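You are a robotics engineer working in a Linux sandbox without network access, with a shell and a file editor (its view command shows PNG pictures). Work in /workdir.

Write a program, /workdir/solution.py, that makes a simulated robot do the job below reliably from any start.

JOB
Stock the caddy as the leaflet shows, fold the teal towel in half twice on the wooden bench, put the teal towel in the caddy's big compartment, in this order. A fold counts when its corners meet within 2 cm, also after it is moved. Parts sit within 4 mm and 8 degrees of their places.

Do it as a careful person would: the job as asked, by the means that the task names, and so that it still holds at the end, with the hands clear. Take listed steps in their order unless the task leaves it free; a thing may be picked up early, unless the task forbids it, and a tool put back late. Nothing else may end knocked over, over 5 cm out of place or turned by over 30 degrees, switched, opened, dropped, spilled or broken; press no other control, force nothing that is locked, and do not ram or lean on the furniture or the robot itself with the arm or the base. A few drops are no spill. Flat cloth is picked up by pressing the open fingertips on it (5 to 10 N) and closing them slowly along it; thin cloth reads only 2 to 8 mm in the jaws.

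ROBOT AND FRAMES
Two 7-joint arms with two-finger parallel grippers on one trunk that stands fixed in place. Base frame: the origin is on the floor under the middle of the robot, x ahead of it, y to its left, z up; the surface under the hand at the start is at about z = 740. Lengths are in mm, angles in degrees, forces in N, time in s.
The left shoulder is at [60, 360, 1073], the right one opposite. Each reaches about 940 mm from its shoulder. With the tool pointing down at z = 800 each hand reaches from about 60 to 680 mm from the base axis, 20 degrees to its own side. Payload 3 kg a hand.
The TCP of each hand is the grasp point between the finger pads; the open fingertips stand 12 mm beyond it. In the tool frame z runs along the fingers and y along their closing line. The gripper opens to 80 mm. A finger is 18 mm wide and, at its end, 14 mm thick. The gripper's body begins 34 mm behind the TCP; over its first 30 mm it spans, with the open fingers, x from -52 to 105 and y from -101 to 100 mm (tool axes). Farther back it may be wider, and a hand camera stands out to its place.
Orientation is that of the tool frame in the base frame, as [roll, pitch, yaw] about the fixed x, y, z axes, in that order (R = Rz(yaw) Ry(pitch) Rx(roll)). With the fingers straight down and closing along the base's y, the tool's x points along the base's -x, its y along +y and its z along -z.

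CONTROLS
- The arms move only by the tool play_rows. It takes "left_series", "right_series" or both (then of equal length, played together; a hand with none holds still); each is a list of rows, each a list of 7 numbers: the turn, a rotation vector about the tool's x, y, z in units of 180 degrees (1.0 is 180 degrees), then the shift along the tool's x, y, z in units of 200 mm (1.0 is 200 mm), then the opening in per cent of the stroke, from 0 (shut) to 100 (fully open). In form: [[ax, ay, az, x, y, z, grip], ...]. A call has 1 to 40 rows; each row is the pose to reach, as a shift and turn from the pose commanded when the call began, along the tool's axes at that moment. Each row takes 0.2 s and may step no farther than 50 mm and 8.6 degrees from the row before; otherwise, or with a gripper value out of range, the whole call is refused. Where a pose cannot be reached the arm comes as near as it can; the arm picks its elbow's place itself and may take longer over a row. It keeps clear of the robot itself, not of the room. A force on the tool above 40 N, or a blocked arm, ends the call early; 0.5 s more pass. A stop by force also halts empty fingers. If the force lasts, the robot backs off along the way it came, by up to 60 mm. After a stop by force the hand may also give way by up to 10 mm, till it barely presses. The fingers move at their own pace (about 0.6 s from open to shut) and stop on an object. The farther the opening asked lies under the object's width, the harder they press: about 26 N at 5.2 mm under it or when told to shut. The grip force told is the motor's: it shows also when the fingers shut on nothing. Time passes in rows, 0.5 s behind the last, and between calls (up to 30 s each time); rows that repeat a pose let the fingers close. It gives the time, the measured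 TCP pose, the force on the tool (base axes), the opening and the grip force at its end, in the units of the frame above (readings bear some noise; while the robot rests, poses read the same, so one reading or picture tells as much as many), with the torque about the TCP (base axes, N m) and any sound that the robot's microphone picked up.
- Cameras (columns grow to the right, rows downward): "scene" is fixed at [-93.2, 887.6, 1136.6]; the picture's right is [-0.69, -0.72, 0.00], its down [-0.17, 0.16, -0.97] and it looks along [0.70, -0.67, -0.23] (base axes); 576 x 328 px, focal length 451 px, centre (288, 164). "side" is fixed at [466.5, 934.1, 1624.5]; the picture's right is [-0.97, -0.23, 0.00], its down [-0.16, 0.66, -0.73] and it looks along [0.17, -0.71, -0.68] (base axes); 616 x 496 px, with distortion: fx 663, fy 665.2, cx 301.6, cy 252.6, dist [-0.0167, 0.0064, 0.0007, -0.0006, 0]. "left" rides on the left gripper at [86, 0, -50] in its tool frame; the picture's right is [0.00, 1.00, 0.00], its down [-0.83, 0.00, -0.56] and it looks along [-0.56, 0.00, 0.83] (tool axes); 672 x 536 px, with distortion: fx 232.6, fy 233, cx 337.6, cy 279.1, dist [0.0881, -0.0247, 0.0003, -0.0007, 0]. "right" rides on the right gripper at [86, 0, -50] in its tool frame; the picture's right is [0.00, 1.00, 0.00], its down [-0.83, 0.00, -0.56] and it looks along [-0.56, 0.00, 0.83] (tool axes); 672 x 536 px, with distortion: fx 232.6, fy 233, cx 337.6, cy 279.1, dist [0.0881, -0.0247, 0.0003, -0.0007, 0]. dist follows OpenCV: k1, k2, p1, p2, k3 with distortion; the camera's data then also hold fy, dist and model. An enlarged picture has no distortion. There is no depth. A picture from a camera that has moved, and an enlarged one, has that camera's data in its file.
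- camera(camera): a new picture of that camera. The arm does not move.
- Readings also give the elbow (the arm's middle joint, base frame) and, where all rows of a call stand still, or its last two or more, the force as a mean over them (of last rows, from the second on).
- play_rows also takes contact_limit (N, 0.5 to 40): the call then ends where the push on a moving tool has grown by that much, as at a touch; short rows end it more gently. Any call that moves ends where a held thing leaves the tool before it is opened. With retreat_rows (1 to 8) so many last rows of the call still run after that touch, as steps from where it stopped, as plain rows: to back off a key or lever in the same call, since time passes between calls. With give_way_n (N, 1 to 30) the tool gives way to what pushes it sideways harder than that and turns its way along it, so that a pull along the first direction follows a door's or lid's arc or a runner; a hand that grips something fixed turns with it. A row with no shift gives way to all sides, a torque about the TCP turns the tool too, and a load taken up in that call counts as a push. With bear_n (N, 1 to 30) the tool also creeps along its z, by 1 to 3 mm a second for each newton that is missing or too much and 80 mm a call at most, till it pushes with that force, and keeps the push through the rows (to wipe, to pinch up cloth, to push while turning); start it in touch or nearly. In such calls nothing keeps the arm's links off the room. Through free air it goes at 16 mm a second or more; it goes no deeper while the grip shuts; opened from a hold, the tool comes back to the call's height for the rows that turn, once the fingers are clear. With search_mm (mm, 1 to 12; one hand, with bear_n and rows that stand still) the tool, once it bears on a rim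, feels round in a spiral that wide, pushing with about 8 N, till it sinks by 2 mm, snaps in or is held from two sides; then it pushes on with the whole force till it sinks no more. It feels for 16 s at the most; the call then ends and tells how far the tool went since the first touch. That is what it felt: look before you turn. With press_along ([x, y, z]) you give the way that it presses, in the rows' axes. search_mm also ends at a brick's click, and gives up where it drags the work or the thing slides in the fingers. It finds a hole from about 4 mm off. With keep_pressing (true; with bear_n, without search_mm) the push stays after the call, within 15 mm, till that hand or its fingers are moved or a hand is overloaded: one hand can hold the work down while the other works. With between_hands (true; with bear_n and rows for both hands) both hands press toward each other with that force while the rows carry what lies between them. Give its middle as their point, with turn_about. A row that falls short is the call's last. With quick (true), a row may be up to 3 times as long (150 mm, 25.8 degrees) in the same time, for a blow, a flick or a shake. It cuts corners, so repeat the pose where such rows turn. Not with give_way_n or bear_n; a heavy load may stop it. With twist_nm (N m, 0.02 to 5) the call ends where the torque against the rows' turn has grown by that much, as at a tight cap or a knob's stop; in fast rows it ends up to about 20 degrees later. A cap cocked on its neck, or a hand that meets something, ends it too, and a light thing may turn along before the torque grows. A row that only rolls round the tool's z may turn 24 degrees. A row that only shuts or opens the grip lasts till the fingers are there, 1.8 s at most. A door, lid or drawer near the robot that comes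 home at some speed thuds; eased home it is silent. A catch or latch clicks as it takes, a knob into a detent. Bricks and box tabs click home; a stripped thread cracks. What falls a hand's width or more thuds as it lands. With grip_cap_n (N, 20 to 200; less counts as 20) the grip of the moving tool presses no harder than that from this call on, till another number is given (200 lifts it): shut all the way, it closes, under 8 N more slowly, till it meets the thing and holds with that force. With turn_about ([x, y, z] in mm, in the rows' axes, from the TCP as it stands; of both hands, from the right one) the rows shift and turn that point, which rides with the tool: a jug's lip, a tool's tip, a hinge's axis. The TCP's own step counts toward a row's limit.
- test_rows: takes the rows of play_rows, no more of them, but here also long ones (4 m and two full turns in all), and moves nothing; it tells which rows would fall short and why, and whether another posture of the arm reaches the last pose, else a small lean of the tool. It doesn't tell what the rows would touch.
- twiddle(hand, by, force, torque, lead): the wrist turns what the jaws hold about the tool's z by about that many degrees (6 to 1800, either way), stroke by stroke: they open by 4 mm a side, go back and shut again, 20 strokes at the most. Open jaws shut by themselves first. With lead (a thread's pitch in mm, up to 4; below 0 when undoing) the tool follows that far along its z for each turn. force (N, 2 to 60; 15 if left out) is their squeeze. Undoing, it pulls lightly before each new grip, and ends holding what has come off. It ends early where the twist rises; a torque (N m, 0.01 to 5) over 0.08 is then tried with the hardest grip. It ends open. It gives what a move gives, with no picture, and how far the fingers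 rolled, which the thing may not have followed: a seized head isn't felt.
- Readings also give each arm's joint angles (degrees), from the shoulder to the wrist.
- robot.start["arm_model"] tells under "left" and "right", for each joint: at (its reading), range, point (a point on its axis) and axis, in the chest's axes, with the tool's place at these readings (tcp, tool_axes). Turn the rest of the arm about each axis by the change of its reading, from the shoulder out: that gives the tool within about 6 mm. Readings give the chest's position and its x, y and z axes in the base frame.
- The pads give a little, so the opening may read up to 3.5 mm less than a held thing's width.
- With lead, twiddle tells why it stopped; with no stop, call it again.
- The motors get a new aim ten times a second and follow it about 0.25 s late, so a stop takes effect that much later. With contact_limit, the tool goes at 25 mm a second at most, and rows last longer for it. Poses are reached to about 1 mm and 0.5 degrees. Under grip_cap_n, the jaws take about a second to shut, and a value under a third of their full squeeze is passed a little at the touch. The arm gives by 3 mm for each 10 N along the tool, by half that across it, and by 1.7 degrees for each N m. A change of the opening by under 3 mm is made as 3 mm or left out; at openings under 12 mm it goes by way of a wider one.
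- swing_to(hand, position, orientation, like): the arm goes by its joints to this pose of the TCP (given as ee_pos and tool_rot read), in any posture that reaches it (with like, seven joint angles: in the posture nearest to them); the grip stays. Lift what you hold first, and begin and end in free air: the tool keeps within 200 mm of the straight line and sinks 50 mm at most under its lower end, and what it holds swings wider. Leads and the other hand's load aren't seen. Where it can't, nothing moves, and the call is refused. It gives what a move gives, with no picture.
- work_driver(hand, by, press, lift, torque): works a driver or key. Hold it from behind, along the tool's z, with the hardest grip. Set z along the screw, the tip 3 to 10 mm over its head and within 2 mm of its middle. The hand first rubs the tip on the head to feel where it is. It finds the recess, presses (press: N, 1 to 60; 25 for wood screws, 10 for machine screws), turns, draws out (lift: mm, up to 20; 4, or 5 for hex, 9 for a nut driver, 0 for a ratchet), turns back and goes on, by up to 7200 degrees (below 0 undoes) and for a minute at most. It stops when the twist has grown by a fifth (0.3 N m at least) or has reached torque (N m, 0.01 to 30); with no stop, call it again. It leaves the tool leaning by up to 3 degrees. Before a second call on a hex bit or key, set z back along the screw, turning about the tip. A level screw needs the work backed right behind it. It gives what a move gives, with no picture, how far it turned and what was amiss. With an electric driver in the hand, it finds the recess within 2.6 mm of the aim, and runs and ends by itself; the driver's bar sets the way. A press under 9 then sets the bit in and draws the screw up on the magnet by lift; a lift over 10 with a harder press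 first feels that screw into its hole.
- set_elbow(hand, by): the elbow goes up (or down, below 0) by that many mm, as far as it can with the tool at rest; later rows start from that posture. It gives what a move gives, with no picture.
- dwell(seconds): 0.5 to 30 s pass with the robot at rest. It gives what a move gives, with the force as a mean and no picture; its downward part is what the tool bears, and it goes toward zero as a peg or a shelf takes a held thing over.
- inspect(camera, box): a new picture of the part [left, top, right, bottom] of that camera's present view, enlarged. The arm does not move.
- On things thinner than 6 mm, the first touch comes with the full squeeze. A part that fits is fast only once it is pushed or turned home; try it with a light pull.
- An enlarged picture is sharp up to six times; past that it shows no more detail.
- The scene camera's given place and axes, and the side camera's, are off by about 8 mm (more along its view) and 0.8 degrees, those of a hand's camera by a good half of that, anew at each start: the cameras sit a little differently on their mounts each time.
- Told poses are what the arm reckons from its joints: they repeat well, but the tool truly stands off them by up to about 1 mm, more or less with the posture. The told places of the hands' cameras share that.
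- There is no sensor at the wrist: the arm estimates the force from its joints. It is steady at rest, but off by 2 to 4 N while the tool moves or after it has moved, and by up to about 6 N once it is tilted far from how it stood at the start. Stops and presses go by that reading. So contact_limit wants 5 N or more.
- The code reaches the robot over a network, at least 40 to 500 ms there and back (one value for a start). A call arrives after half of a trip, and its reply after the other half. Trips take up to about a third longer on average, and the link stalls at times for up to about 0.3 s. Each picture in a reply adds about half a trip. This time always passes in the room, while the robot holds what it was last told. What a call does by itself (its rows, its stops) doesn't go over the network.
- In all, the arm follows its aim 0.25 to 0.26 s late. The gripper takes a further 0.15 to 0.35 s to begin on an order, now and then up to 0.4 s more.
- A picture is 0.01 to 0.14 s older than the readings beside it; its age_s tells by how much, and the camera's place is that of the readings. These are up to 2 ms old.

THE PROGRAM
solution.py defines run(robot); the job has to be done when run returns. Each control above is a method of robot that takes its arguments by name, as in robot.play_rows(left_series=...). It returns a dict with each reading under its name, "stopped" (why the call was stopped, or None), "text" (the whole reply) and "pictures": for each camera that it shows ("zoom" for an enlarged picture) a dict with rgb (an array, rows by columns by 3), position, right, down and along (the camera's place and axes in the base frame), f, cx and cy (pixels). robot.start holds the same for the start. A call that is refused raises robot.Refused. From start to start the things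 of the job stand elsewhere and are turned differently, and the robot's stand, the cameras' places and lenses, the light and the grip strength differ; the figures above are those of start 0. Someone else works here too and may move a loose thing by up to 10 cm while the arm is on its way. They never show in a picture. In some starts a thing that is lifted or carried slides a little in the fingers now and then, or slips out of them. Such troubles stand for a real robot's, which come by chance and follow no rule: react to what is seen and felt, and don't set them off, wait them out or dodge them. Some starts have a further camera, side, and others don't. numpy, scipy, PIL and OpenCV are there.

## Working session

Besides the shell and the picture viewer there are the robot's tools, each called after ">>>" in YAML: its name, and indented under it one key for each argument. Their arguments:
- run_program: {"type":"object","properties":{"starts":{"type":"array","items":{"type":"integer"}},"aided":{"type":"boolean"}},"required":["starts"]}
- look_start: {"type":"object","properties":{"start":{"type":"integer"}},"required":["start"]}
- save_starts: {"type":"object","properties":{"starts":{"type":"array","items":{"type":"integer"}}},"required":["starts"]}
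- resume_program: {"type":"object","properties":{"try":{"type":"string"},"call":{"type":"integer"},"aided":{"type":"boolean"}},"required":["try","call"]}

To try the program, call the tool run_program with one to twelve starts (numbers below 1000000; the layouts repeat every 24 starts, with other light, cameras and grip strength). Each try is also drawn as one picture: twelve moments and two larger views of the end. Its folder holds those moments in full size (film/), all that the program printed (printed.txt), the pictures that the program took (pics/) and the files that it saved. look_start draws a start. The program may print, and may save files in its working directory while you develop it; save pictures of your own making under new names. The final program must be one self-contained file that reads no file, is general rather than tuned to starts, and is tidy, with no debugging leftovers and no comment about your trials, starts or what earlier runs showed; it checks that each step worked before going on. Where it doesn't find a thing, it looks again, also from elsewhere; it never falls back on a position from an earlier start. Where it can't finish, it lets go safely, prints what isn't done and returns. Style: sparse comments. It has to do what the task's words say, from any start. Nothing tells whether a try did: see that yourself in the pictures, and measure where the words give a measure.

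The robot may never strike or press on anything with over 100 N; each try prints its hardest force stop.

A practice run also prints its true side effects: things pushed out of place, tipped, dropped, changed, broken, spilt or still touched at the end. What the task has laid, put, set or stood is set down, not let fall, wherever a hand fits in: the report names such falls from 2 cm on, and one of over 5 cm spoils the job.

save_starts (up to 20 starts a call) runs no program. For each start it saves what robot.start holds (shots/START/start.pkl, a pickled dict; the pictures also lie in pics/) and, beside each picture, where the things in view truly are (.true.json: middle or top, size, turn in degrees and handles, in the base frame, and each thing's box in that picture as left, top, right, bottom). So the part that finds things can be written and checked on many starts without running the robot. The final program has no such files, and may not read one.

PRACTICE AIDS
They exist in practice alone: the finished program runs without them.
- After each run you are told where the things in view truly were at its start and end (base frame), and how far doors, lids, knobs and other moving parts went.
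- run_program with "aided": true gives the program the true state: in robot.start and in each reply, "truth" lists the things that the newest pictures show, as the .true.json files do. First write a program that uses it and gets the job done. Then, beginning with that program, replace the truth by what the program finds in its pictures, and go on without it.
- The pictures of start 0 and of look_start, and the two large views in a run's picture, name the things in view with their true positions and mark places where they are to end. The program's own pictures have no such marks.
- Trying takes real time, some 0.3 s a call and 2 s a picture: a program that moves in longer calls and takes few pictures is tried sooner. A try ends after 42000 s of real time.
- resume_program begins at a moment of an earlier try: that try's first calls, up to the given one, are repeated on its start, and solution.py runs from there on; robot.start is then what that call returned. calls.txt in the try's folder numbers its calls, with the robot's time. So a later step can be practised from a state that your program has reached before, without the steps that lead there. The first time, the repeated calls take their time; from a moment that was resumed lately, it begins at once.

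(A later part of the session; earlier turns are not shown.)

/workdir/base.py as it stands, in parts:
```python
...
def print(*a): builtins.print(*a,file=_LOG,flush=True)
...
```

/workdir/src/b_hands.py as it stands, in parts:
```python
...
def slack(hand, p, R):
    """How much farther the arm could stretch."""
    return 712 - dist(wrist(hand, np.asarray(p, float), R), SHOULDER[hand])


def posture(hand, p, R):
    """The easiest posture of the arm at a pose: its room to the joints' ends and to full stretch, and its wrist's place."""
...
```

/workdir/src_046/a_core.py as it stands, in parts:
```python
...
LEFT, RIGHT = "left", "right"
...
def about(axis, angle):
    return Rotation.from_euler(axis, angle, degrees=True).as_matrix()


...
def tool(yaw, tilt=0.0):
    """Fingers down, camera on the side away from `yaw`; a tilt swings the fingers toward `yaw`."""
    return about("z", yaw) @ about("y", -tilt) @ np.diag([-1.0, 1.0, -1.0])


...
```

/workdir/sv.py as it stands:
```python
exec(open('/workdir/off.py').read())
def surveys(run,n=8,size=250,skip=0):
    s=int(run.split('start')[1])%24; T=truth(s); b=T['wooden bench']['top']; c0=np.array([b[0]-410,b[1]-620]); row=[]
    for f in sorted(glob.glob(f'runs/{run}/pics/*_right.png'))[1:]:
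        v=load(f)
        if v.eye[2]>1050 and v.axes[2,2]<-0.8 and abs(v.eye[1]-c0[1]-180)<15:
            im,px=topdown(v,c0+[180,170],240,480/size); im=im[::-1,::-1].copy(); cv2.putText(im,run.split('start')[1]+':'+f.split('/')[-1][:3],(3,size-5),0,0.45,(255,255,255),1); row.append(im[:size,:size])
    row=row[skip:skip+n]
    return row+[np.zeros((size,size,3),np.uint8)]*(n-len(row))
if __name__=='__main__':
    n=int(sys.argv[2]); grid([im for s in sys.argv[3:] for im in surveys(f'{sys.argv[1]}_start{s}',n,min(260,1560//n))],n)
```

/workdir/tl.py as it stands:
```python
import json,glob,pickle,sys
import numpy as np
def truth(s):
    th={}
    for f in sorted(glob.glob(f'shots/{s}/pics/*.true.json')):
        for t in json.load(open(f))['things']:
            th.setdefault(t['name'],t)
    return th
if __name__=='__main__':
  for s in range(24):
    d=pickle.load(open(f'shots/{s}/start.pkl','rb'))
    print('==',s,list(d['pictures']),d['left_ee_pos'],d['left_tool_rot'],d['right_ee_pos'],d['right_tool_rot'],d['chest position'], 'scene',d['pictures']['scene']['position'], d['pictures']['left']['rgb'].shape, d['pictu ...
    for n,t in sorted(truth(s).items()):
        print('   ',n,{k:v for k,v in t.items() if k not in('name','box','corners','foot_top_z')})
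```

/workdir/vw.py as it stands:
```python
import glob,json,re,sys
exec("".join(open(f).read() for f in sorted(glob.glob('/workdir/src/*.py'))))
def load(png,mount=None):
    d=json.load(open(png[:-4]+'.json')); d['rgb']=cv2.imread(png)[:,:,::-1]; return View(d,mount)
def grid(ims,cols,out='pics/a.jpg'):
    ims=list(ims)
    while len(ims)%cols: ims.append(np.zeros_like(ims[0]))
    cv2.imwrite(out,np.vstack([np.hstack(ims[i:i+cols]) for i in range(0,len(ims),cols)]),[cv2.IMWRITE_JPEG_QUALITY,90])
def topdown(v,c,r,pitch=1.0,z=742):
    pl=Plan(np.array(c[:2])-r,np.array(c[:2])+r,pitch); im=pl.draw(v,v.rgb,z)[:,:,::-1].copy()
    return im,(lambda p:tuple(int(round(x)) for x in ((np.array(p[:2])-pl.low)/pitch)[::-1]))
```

>>> run_program:
  starts: [1,3,7,12,15,19]
  aided: true

```text
start 1: the program ran to its end; ended at 128 s after 69 calls; force stops 1, the hardest at 40 N; side effects: none; picture: runs/048_start1/film.png
truly, at the start (base frame, mm): grey caddy middle [780.0, 45.0, 762.0], turned -123.0 degrees; green brush middle [702.0, 375.0, 758.0], turned -90.0 degrees; red brush middle [702.0, 335.0, 758.0], turned -90.0 degrees; yellow brush middle [702.0, 295.0, 758.0], turned -90.0 degrees; orange bottle middle [876.0, 518.0, 801.0], turned 46.0 degrees; blue bottle middle [908.0, 301.0, 805.0], turned -90.0 degrees; purple jar middle [834.0, 299.0, 768.0], turned -90.0 degrees; pink jar middle [834.0, 371.0, 768.0], turned -90.0 degrees; teal towel middle [733.0, -300.0, 762.0], its own corners [[749.0, -280.0, 741.0], [816.0, -365.0, 744.0], [764.0, -330.0, 788.0], [599.0, -251.0, 741.0]], 29% lying open; wooden bench top [980.0, 100.0, 740.0], turned -90.0 degrees; caddy's big compartment top [776.0, 89.0, 744.0], turned -123.0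 degrees
truly, at the end (base frame, mm): grey caddy middle [780.0, 45.0, 762.0], turned -123.0 degrees; green brush middle [702.0, 375.0, 758.0], turned -90.0 degrees; red brush middle [702.0, 335.0, 758.0], turned -90.0 degrees; yellow brush middle [702.0, 295.0, 758.0], turned -90.0 degrees; orange bottle middle [876.0, 518.0, 801.0], turned 46.0 degrees; blue bottle middle [908.0, 301.0, 805.0], turned -90.0 degrees; purple jar middle [834.0, 299.0, 768.0], turned -90.0 degrees; pink jar middle [834.0, 371.0, 768.0], turned -90.0 degrees; teal towel middle [612.0, -358.0, 737.0], its own corners [[563.0, -502.0, 686.0], [565.0, -502.0, 743.0], [567.0, -214.0, 742.0], [562.0, -213.0, 687.0]], 44% lying open; wooden bench top [980.0, 100.0, 740.0], turned -90.0 degrees; caddy's big compartment top [776.0, 89.0, 744.0], turned -123.0 degrees

start 3: the program ran to its end; ended at 96 s after 51 calls; force stops 0; side effects: none; picture: runs/048_start3/film.png
truly, at the start (base frame, mm): grey caddy middle [744.0, 43.0, 762.0], turned 105.0 degrees; green brush middle [652.0, 375.0, 758.0], turned -90.0 degrees; red brush middle [652.0, 335.0, 758.0], turned -90.0 degrees; yellow brush middle [652.0, 295.0, 758.0], turned -90.0 degrees; orange bottle middle [860.0, 420.0, 801.0], turned -21.0 degrees; blue bottle middle [846.0, 293.0, 805.0], turned 167.0 degrees; purple jar middle [784.0, 299.0, 768.0], turned -90.0 degrees; pink jar middle [784.0, 371.0, 768.0], turned -90.0 degrees; teal towel middle [671.0, -364.0, 758.0], its own corners [[691.0, -338.0, 741.0], [737.0, -435.0, 741.0], [688.0, -403.0, 791.0], [577.0, -264.0, 741.0]], 29% lying open; wooden bench top [930.0, 100.0, 740.0], turned -90.0 degrees; caddy's big compartment top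 [780.0, 16.0, 744.0], turned 105.0 degrees; white drying tray middle [730.0, 334.0, 749.0], turned -90.0 degrees
truly, at the end (base frame, mm): grey caddy middle [744.0, 43.0, 762.0], turned 105.0 degrees; green brush middle [652.0, 375.0, 758.0], turned -90.0 degrees; red brush middle [652.0, 335.0, 758.0], turned -90.0 degrees; yellow brush middle [652.0, 295.0, 758.0], turned -90.0 degrees; orange bottle middle [860.0, 420.0, 801.0], turned -21.0 degrees; blue bottle middle [846.0, 293.0, 805.0], turned 167.0 degrees; purple jar middle [784.0, 299.0, 768.0], turned -90.0 degrees; pink jar middle [784.0, 371.0, 768.0], turned -90.0 degrees; teal towel middle [557.0, -340.0, 736.0], its own corners [[502.0, -196.0, 683.0], [499.0, -486.0, 690.0], [513.0, -487.0, 741.0], [504.0, -197.0, 740.0]], 41% lying open; wooden bench top [930.0, 100.0, 740.0], turned -90.0 degrees; caddy's big compartment top [780.0, 16.0, 744.0], turned 105.0 degrees

start 7: the program ran to its end; ended at 141 s after 71 calls; force stops 0; side effects: none; picture: runs/048_start7/film.png
truly, at the start (base frame, mm): grey caddy middle [733.0, 38.0, 762.0], turned 27.0 degrees; green brush middle [652.0, 375.0, 758.0], turned -90.0 degrees; red brush middle [652.0, 335.0, 758.0], turned -90.0 degrees; yellow brush middle [652.0, 295.0, 758.0], turned -90.0 degrees; orange bottle middle [858.0, 369.0, 805.0], turned -90.0 degrees; blue bottle middle [843.0, 291.0, 805.0], turned 85.0 degrees; purple jar middle [784.0, 299.0, 768.0], turned -90.0 degrees; pink jar middle [784.0, 371.0, 768.0], turned -90.0 degrees; teal towel middle [748.0, -288.0, 762.0], its own corners [[769.0, -292.0, 741.0], [812.0, -361.0, 741.0], [767.0, -331.0, 794.0], [670.0, -170.0, 741.0]], 31%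 lying open; wooden bench top [930.0, 100.0, 740.0], turned -90.0 degrees; caddy's big compartment top [714.0, -2.0, 744.0], turned 27.0 degrees; white drying tray middle [730.0, 335.0, 749.0], turned -90.0 degrees
truly, at the end (base frame, mm): grey caddy middle [733.0, 38.0, 762.0], turned 27.0 degrees; green brush middle [652.0, 375.0, 758.0], turned -90.0 degrees; red brush middle [652.0, 335.0, 758.0], turned -90.0 degrees; yellow brush middle [652.0, 295.0, 758.0], turned -90.0 degrees; orange bottle middle [858.0, 369.0, 805.0], turned -90.0 degrees; blue bottle middle [843.0, 291.0, 805.0], turned 85.0 degrees; purple jar middle [784.0, 299.0, 768.0], turned -90.0 degrees; pink jar middle [784.0, 371.0, 768.0], turned -90.0 degrees; teal towel middle [564.0, -341.0, 740.0], its own corners [[503.0, -201.0, 743.0], [498.0, -195.0, 712.0], [502.0, -485.0, 707.0], [510.0, -475.0, 746.0]], 44% lying open; wooden bench top [930.0, 100.0, 740.0], turned -90.0 degrees; caddy's big compartment top [714.0, -2.0, 744.0], turned 27.0 degrees

start 12: the program ran to its end; ended at 177 s after 123 calls; force stops 1, the hardest at 40 N; side effects: none; picture: runs/048_start12/film.png
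truly, at the start (base frame, mm): grey caddy middle [728.0, 109.0, 762.0], turned -178.0 degrees; green brush middle [652.0, 425.0, 758.0], turned -90.0 degrees; red brush middle [652.0, 385.0, 758.0], turned -90.0 degrees; yellow brush middle [652.0, 345.0, 758.0], turned -90.0 degrees; orange bottle middle [881.0, 508.0, 801.0], turned 46.0 degrees; blue bottle middle [858.0, 351.0, 805.0], turned -90.0 degrees; purple jar middle [784.0, 349.0, 768.0], turned -90.0 degrees; pink jar middle [784.0, 421.0, 768.0], turned -90.0 degrees; teal towel middle [719.0, -330.0, 763.0], its own corners [[733.0, -319.0, 741.0], [799.0, -386.0, 741.0], [743.0, -368.0, 787.0], [608.0, -233.0, 741.0]], 31% lying open; wooden bench top [930.0, 150.0, 740.0], turned -90.0 degrees; caddy's big compartment top [762.0, 138.0, 744.0], turned -178.0 degrees; white drying tray middle [730.0, 385.0, 749.0], turned -90.0 degrees
truly, at the end (base frame, mm): grey caddy middle [728.0, 109.0, 762.0], turned -178.0 degrees; green brush middle [652.0, 425.0, 758.0], turned -90.0 degrees; red brush middle [652.0, 385.0, 758.0], turned -90.0 degrees; yellow brush middle [652.0, 345.0, 758.0], turned -90.0 degrees; orange bottle middle [881.0, 508.0, 801.0], turned 46.0 degrees; blue bottle middle [858.0, 351.0, 805.0], turned -90.0 degrees; purple jar middle [784.0, 349.0, 768.0], turned -90.0 degrees; pink jar middle [784.0, 421.0, 768.0], turned -90.0 degrees; teal towel middle [566.0, -289.0, 742.0], its own corners [[528.0, -435.0, 744.0], [522.0, -147.0, 742.0], [503.0, -144.0, 707.0], [505.0, -435.0, 711.0]], 43% lying open; wooden bench top [930.0, 150.0, 740.0], turned -90.0 degrees; caddy's big compartment top [762.0, 138.0, 744.0], turned -178.0 degrees

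start 15: the program ran to its end; ended at 116 s after 60 calls; force stops 1, the hardest at 40 N; side effects: none; picture: runs/048_start15/film.png
truly, at the start (base frame, mm): grey caddy middle [738.0, -65.0, 762.0], turned 142.0 degrees; green brush middle [652.0, 275.0, 758.0], turned -90.0 degrees; red brush middle [652.0, 235.0, 758.0], turned -90.0 degrees; yellow brush middle [652.0, 195.0, 758.0], turned -90.0 degrees; orange bottle middle [932.0, 357.0, 801.0], turned -46.0 degrees; blue bottle middle [858.0, 201.0, 805.0], turned -90.0 degrees; purple jar middle [784.0, 199.0, 768.0], turned -90.0 degrees; pink jar middle [784.0, 271.0, 768.0], turned -90.0 degrees; teal towel middle [680.0, -484.0, 761.0], its own corners [[697.0, -478.0, 742.0], [758.0, -555.0, 741.0], [713.0, -519.0, 796.0], [566.0, -396.0, 741.0]], 30% lying open; wooden bench top [930.0, 0.0, 740.0], turned -90.0 degrees; caddy's big compartment top [782.0, -65.0, 744.0], turned 142.0 degrees
truly, at the end (base frame, mm): grey caddy middle [738.0, -65.0, 762.0], turned 142.0 degrees; green brush middle [652.0, 275.0, 758.0], turned -90.0 degrees; red brush middle [652.0, 235.0, 758.0], turned -90.0 degrees; yellow brush middle [652.0, 195.0, 758.0], turned -90.0 degrees; orange bottle middle [932.0, 357.0, 801.0], turned -46.0 degrees; blue bottle middle [858.0, 201.0, 805.0], turned -90.0 degrees; purple jar middle [784.0, 199.0, 768.0], turned -90.0 degrees; pink jar middle [784.0, 271.0, 768.0], turned -90.0 degrees; teal towel middle [559.0, -434.0, 736.0], its own corners [[510.0, -289.0, 686.0], [511.0, -580.0, 686.0], [505.0, -577.0, 736.0], [511.0, -288.0, 743.0]], 42% lying open; wooden bench top [930.0, 0.0, 740.0], turned -90.0 degrees; caddy's big compartment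 top [782.0, -65.0, 744.0], turned 142.0 degrees

start 19: the program ran to its end; ended at 169 s after 96 calls; force stops 1, the hardest at 40 N; side effects: none; picture: runs/048_start19/film.png
truly, at the start (base frame, mm): grey caddy middle [731.0, 67.0, 762.0], turned -169.0 degrees; green brush middle [652.0, 375.0, 758.0], turned -90.0 degrees; red brush middle [652.0, 335.0, 758.0], turned -90.0 degrees; yellow brush middle [652.0, 295.0, 758.0], turned -90.0 degrees; orange bottle middle [858.0, 369.0, 805.0], turned -90.0 degrees; blue bottle middle [861.0, 312.0, 805.0], turned -123.0 degrees; purple jar middle [784.0, 299.0, 768.0], turned -90.0 degrees; pink jar middle [784.0, 371.0, 768.0], turned -90.0 degrees; teal towel middle [672.0, -261.0, 761.0], its own corners [[682.0, -240.0, 741.0], [732.0, -328.0, 741.0], [714.0, -281.0, 787.0], [559.0, -172.0, 741.0]], 28% lying open; wooden bench top [930.0, 100.0, 740.0], turned -90.0 degrees; caddy's big compartment top [760.0, 101.0, 744.0], turned -169.0 degrees
truly, at the end (base frame, mm): grey caddy middle [731.0, 67.0, 762.0], turned -169.0 degrees; green brush middle [652.0, 375.0, 758.0], turned -90.0 degrees; red brush middle [652.0, 335.0, 758.0], turned -90.0 degrees; yellow brush middle [652.0, 295.0, 758.0], turned -90.0 degrees; orange bottle middle [858.0, 369.0, 805.0], turned -90.0 degrees; blue bottle middle [861.0, 312.0, 805.0], turned -123.0 degrees; purple jar middle [784.0, 299.0, 768.0], turned -90.0 degrees; pink jar middle [784.0, 371.0, 768.0], turned -90.0 degrees; teal towel middle [561.0, -339.0, 739.0], its own corners [[502.0, -484.0, 708.0], [499.0, -473.0, 735.0], [508.0, -200.0, 729.0], [500.0, -192.0, 713.0]], 45% lying open; wooden bench top [930.0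, 100.0, 740.0], turned -90.0 degrees; caddy's big compartment top [760.0, 101.0, 744.0], turned -169.0 degrees
```

```bash
cd /workdir; for s in 1 15; do echo "== $s"; awk '/SPREAD/{f=1} f' runs/048_start$s/log.txt | cut -c1-190; done; grep "stopped" runs/048_start{12,19}/log.txt | cut -c1-200; for s in 1 3 7 12 15 19; do echo "$s: $(grep ' towel \[' runs/048_start$s/log.txt | awk '{printf "%d/%d/%d ", $7,$9,$11}') $(grep -n SPREAD runs/048_start$s/log.txt) $(grep -B2 SPREAD runs/048_start$s/log.txt | head -1 | cut -d' ' -f5-12)"; done; python3 sv.py 048 8 1 7 12 19
```

```text
== 1
 48  85.3 SPREAD
 49  88.7 swing right [-11,-0,-8,146,77,30,-3] None
 50  93.7 swing left [108,58,-64,106,109,26,61] None
 53  98.6 stopped stopped in row 3 (left hand): the force on the tool passed its limit at 40 N (the readings are from after the stop); the commanded pose is now the measured one
 53  98.6 held 1.9 1.9 [97,85,-56,82,138,18,48] [-12,31,-6,132,119,38,-47]
 54  98.6   TRUTH left [[268,21,741],[-10,38,761],[-6,319,751],[274,315,743]] top 761.0 open 0.97
 55  98.6   TRUTH right [[268,21,741],[-10,38,761],[-6,319,751],[274,315,743]] top 761.0 open 0.97
 57 106.0   TRUTH right [[-13,16,700],[145,42,902],[150,314,894],[-3,307,686]] top 902.0 open 0.6
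 58 108.3 [71.9,78.9,-57.3,60.8,95.7,40,82.3] [-2,32,-10,112,65,32,20]
 59 108.3   TRUTH left [[-17,15,702],[132,42,862],[136,315,852],[-6,307,686]] top 862.0 open 0.58
 60 108.3   TRUTH right [[-17,15,702],[132,42,862],[136,316,852],[-6,307,686]] top 862.0 open 0.58
 60 108.3 hem [[-2,313],[-7,15]]
 62 112.3   TRUTH left [[-7,18,685],[9,27,776],[11,298,766],[-8,307,687]] top 776.0 open 0.44
 63 112.3   TRUTH right [[-7,18,685],[9,27,776],[11,298,766],[-8,307,687]] top 776.0 open 0.44
 67 123.9 swing left [-30,-25,-1,148,-0,58,-30] None
 69 128.0   TRUTH right [[-7,18,686],[-5,18,743],[-3,306,742],[-8,307,687]] top 759.0 open 0.44
 69 128.0 GAPS [55,57,288,289,293,294]
== 15
 39  69.4 SPREAD
 40  73.3 swing right [-19,1,-17,144,66,40,-7] None
 41  78.5 swing left [104,58,-53,93,88,16,84] None
 44  84.3 stopped stopped in row 3 (left hand): the force on the tool passed its limit at 40 N (the readings are from after the stop); the commanded pose is now the measured one
 44  84.3 held 2.2 1.9 [90.6,85.5,-43.2,63.8,98,1.8,80.5] [-21,32,-12,133,104,45,-45]
 45  84.3   TRUTH left [[273,330,741],[280,34,742],[-7,29,753],[-10,322,755]] top 756.0 open 0.98
 46  84.3   TRUTH right [[273,330,741],[280,34,742],[-7,29,753],[-10,322,755]] top 756.0 open 0.98
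 48  92.0   TRUTH right [[-17,335,700],[-10,41,685],[150,33,896],[148,319,897]] top 898.0 open 0.59
 49  94.9 [67,86,-52,38,74,36,108] [-9,30,-15,113,64,40,12]
 50  94.9   TRUTH left [[-21,335,702],[-9,41,685],[136,32,855],[135,320,856]] top 858.0 open 0.56
 51  94.9   TRUTH right [[-21,335,702],[-9,41,685],[136,33,855],[135,320,856]] top 858.0 open 0.56
 51  94.9 hem [[-3,333],[-1,37]]
 53  99.1   TRUTH left [[-10,331,686],[-9,41,686],[13,42,770],[9,330,771]] top 772.0 open 0.41
 54  99.1   TRUTH right [[-10,331,686],[-9,41,686],[13,42,769],[9,330,771]] top 772.0 open 0.42
 58 111.5 swing left [-30,-26,-1,148,-0,58,-30] None
 60 115.7   TRUTH right [[-10,331,686],[-9,40,686],[-15,43,736],[-9,332,743]] top 756.0 open 0.42
 60 115.7 GAPS [50,57,289,291,292,298]
runs/048_start12/log.txt:107 151.9 stopped stopped in row 3 (left hand): the force on the tool passed its limit at 40 N (the readings are from after the stop); the commanded pose is now the measured o
runs/048_start19/log.txt: 80 138.6 stopped stopped in row 3 (left hand): the force on the tool passed its limit at 40 N (the readings are from after the stop); the commanded pose is now the measured o
1: 29/35/141 68/69/102 94/92/42 94/99/0 100/100/0 99/100/0  26: 48  85.3 SPREAD   TRUTH right [[280,36,741],[-15,32,737],[-14,328,735],[279,324,743]] top 746.0 open
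3: 29/51/135 86/88/14 97/96/0 96/98/0  17: 30  53.6 SPREAD   TRUTH right [[272,318,741],[281,27,741],[-13,17,739],[-18,309,733]] top 746.0 open
7: 29/30/139 64/64/132 87/89/67 93/97/0 98/99/0 98/99/0  27: 50 100.6 SPREAD  TRUTH right [[-15,331,739],[278,328,741],[278,36,741],[-16,37,734]] top 747.0 open 1.0
12: 32/29/133 83/84/19 83/84/50 92/94/14 97/96/0 97/97/0 93/97/0 92/98/5 86/97/0 98/98/0 96/99/0 93/98/4  51:102 140.4 SPREAD TRUTH right [[-19,36,722],[-19,331,723],[267,329,741],[265,40,741]] top 747.0 open 0.95
15: 30/45/138 90/91/8 97/97/0 99/100/0 99/100/0  21: 39  69.4 SPREAD   TRUTH right [[281,325,741],[282,33,742],[-13,29,740],[-12,323,739]] top 745.0 open
19: 27/28/146 83/84/23 98/97/0 98/99/5 98/99/0 95/99/4 92/99/14 98/99/3 98/99/0  38: 75 123.6 SPREAD  TRUTH right [[279,35,741],[-15,33,734],[-15,328,732],[276,324,741]] top 746.0 open 1.0
```

View /workdir/pics/a.jpg

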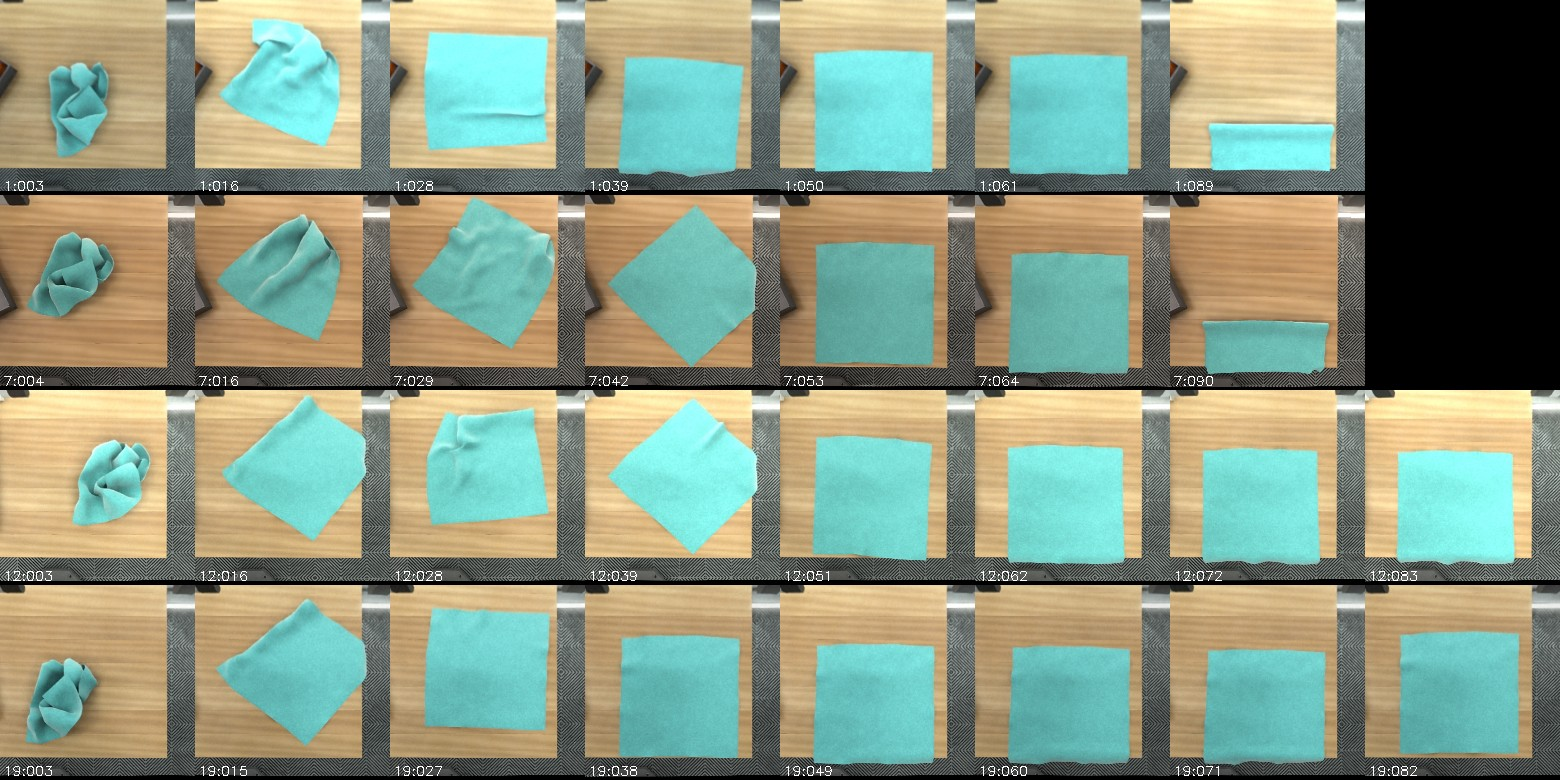

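```bash
cd /workdir && cat > t_f3.py <<'E'
exec(open('/workdir/off.py').read())
for y0,x0 in ((-615,525),(-565,525),(-515,575)):
  for tilt in (-30,-40):
    o=[]
    for x,z,lean in [(-4,743,42),(-35,1002,20),(-35,1002,30),(50,1000,30),(50,1000,40),(167,880,35),(167,880,45),(145,850,30),(145,850,40),(70,815,25),(70,815,32),(25,758,20),(45,758,20),(45,758,28),(80,758,28)]:
        R=about('y',-lean)@tool(90,tilt); p=np.array([x0+x,y0+295,z])-12*R[:,2]; o.append('%d/%d'%(posture(LEFT,p,R)[0],slack(LEFT,p,R)))
    print(y0,tilt,*o)
E
python3 t_f3.py; for s in 1 3 7 12 15 19; do grep -B2 -A9 SPREAD runs/048_start$s/log.txt | grep "towel\|held\|swing r" | cut -c11-150 | tr '\n' ' ' | sed 's/area.*creases//'; echo; done
```

```text
-615 -30 13/62 9/103 12/115 6/68 12/79 -99/-6 -1/-1 -1/0 0/5 7/36 11/41 8/45 7/33 11/38 5/18
-615 -40 8/59 11/120 12/129 12/80 12/87 0/-2 1/0 4/4 5/7 13/42 12/44 13/50 13/39 13/41 11/21
-565 -30 12/100 10/145 12/158 10/108 13/119 11/29 12/34 11/35 12/41 12/74 12/78 13/83 12/71 12/76 12/54
-565 -40 0/95 13/161 12/171 13/119 11/127 13/33 10/34 13/40 12/43 13/79 12/81 12/88 13/76 13/78 12/57
-515 -30 11/106 11/153 12/168 12/112 12/124 12/25 12/31 12/33 12/40 13/76 12/81 13/87 13/74 12/80 13/56
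-515 -40 0/102 13/168 13/180 13/121 12/130 13/29 10/32 13/37 13/41 13/80 13/84 12/92 13/78 13/82 12/58
towel [134,179] -0.3  0 [[-14,330],[-17,30]] swing right [-11,-0,-8,146,77,30,-3] None held 1.9 1.9 [97,85,-56,82,138,18,48] [-12,31,-6,132,119,38,-47] 
towel [129,170] 1.9  0 [[-17,310],[-15,16]] swing right [-3,-7,-21,152,74,31,-5] None held 2.0 2.0 [101,81,-53,84,140,14,44] [-3,29,-18,139,119,45,-49] 
towel [132,180] -1.0  0 [[-17,332],[-15,34]] swing right [0,-8,-22,154,76,29,-5] None held 2.2 2.5 [102,79,-53,88,144,16,38] [0,29,-19,140,122,46,-49] 
towel [121,182] -0.8  4 [[-13,332],[-12,34]] swing right [-1,-10,-11,156,83,25,-5] None held 2.3 2.3 [104,76,-54,99,152,21,28] [2,26,-14,143,129,42,-51] 
towel [136,179] 0.8  0 [[-13,323],[-12,27]] swing right [-19,1,-17,144,66,40,-7] None held 2.2 1.9 [90.6,85.5,-43.2,63.8,98,1.8,80.5] [-21,32,-12,133,104,45,-45] 
towel [132,180] 0.4  0 [[-14,328],[-13,31]] swing right [-11,-8,-11,154,76,31,-6] None held 2.5 2.5 [102,80,-53,88,143,16,40] [-7,28,-12,140,120,43,-50] 
```

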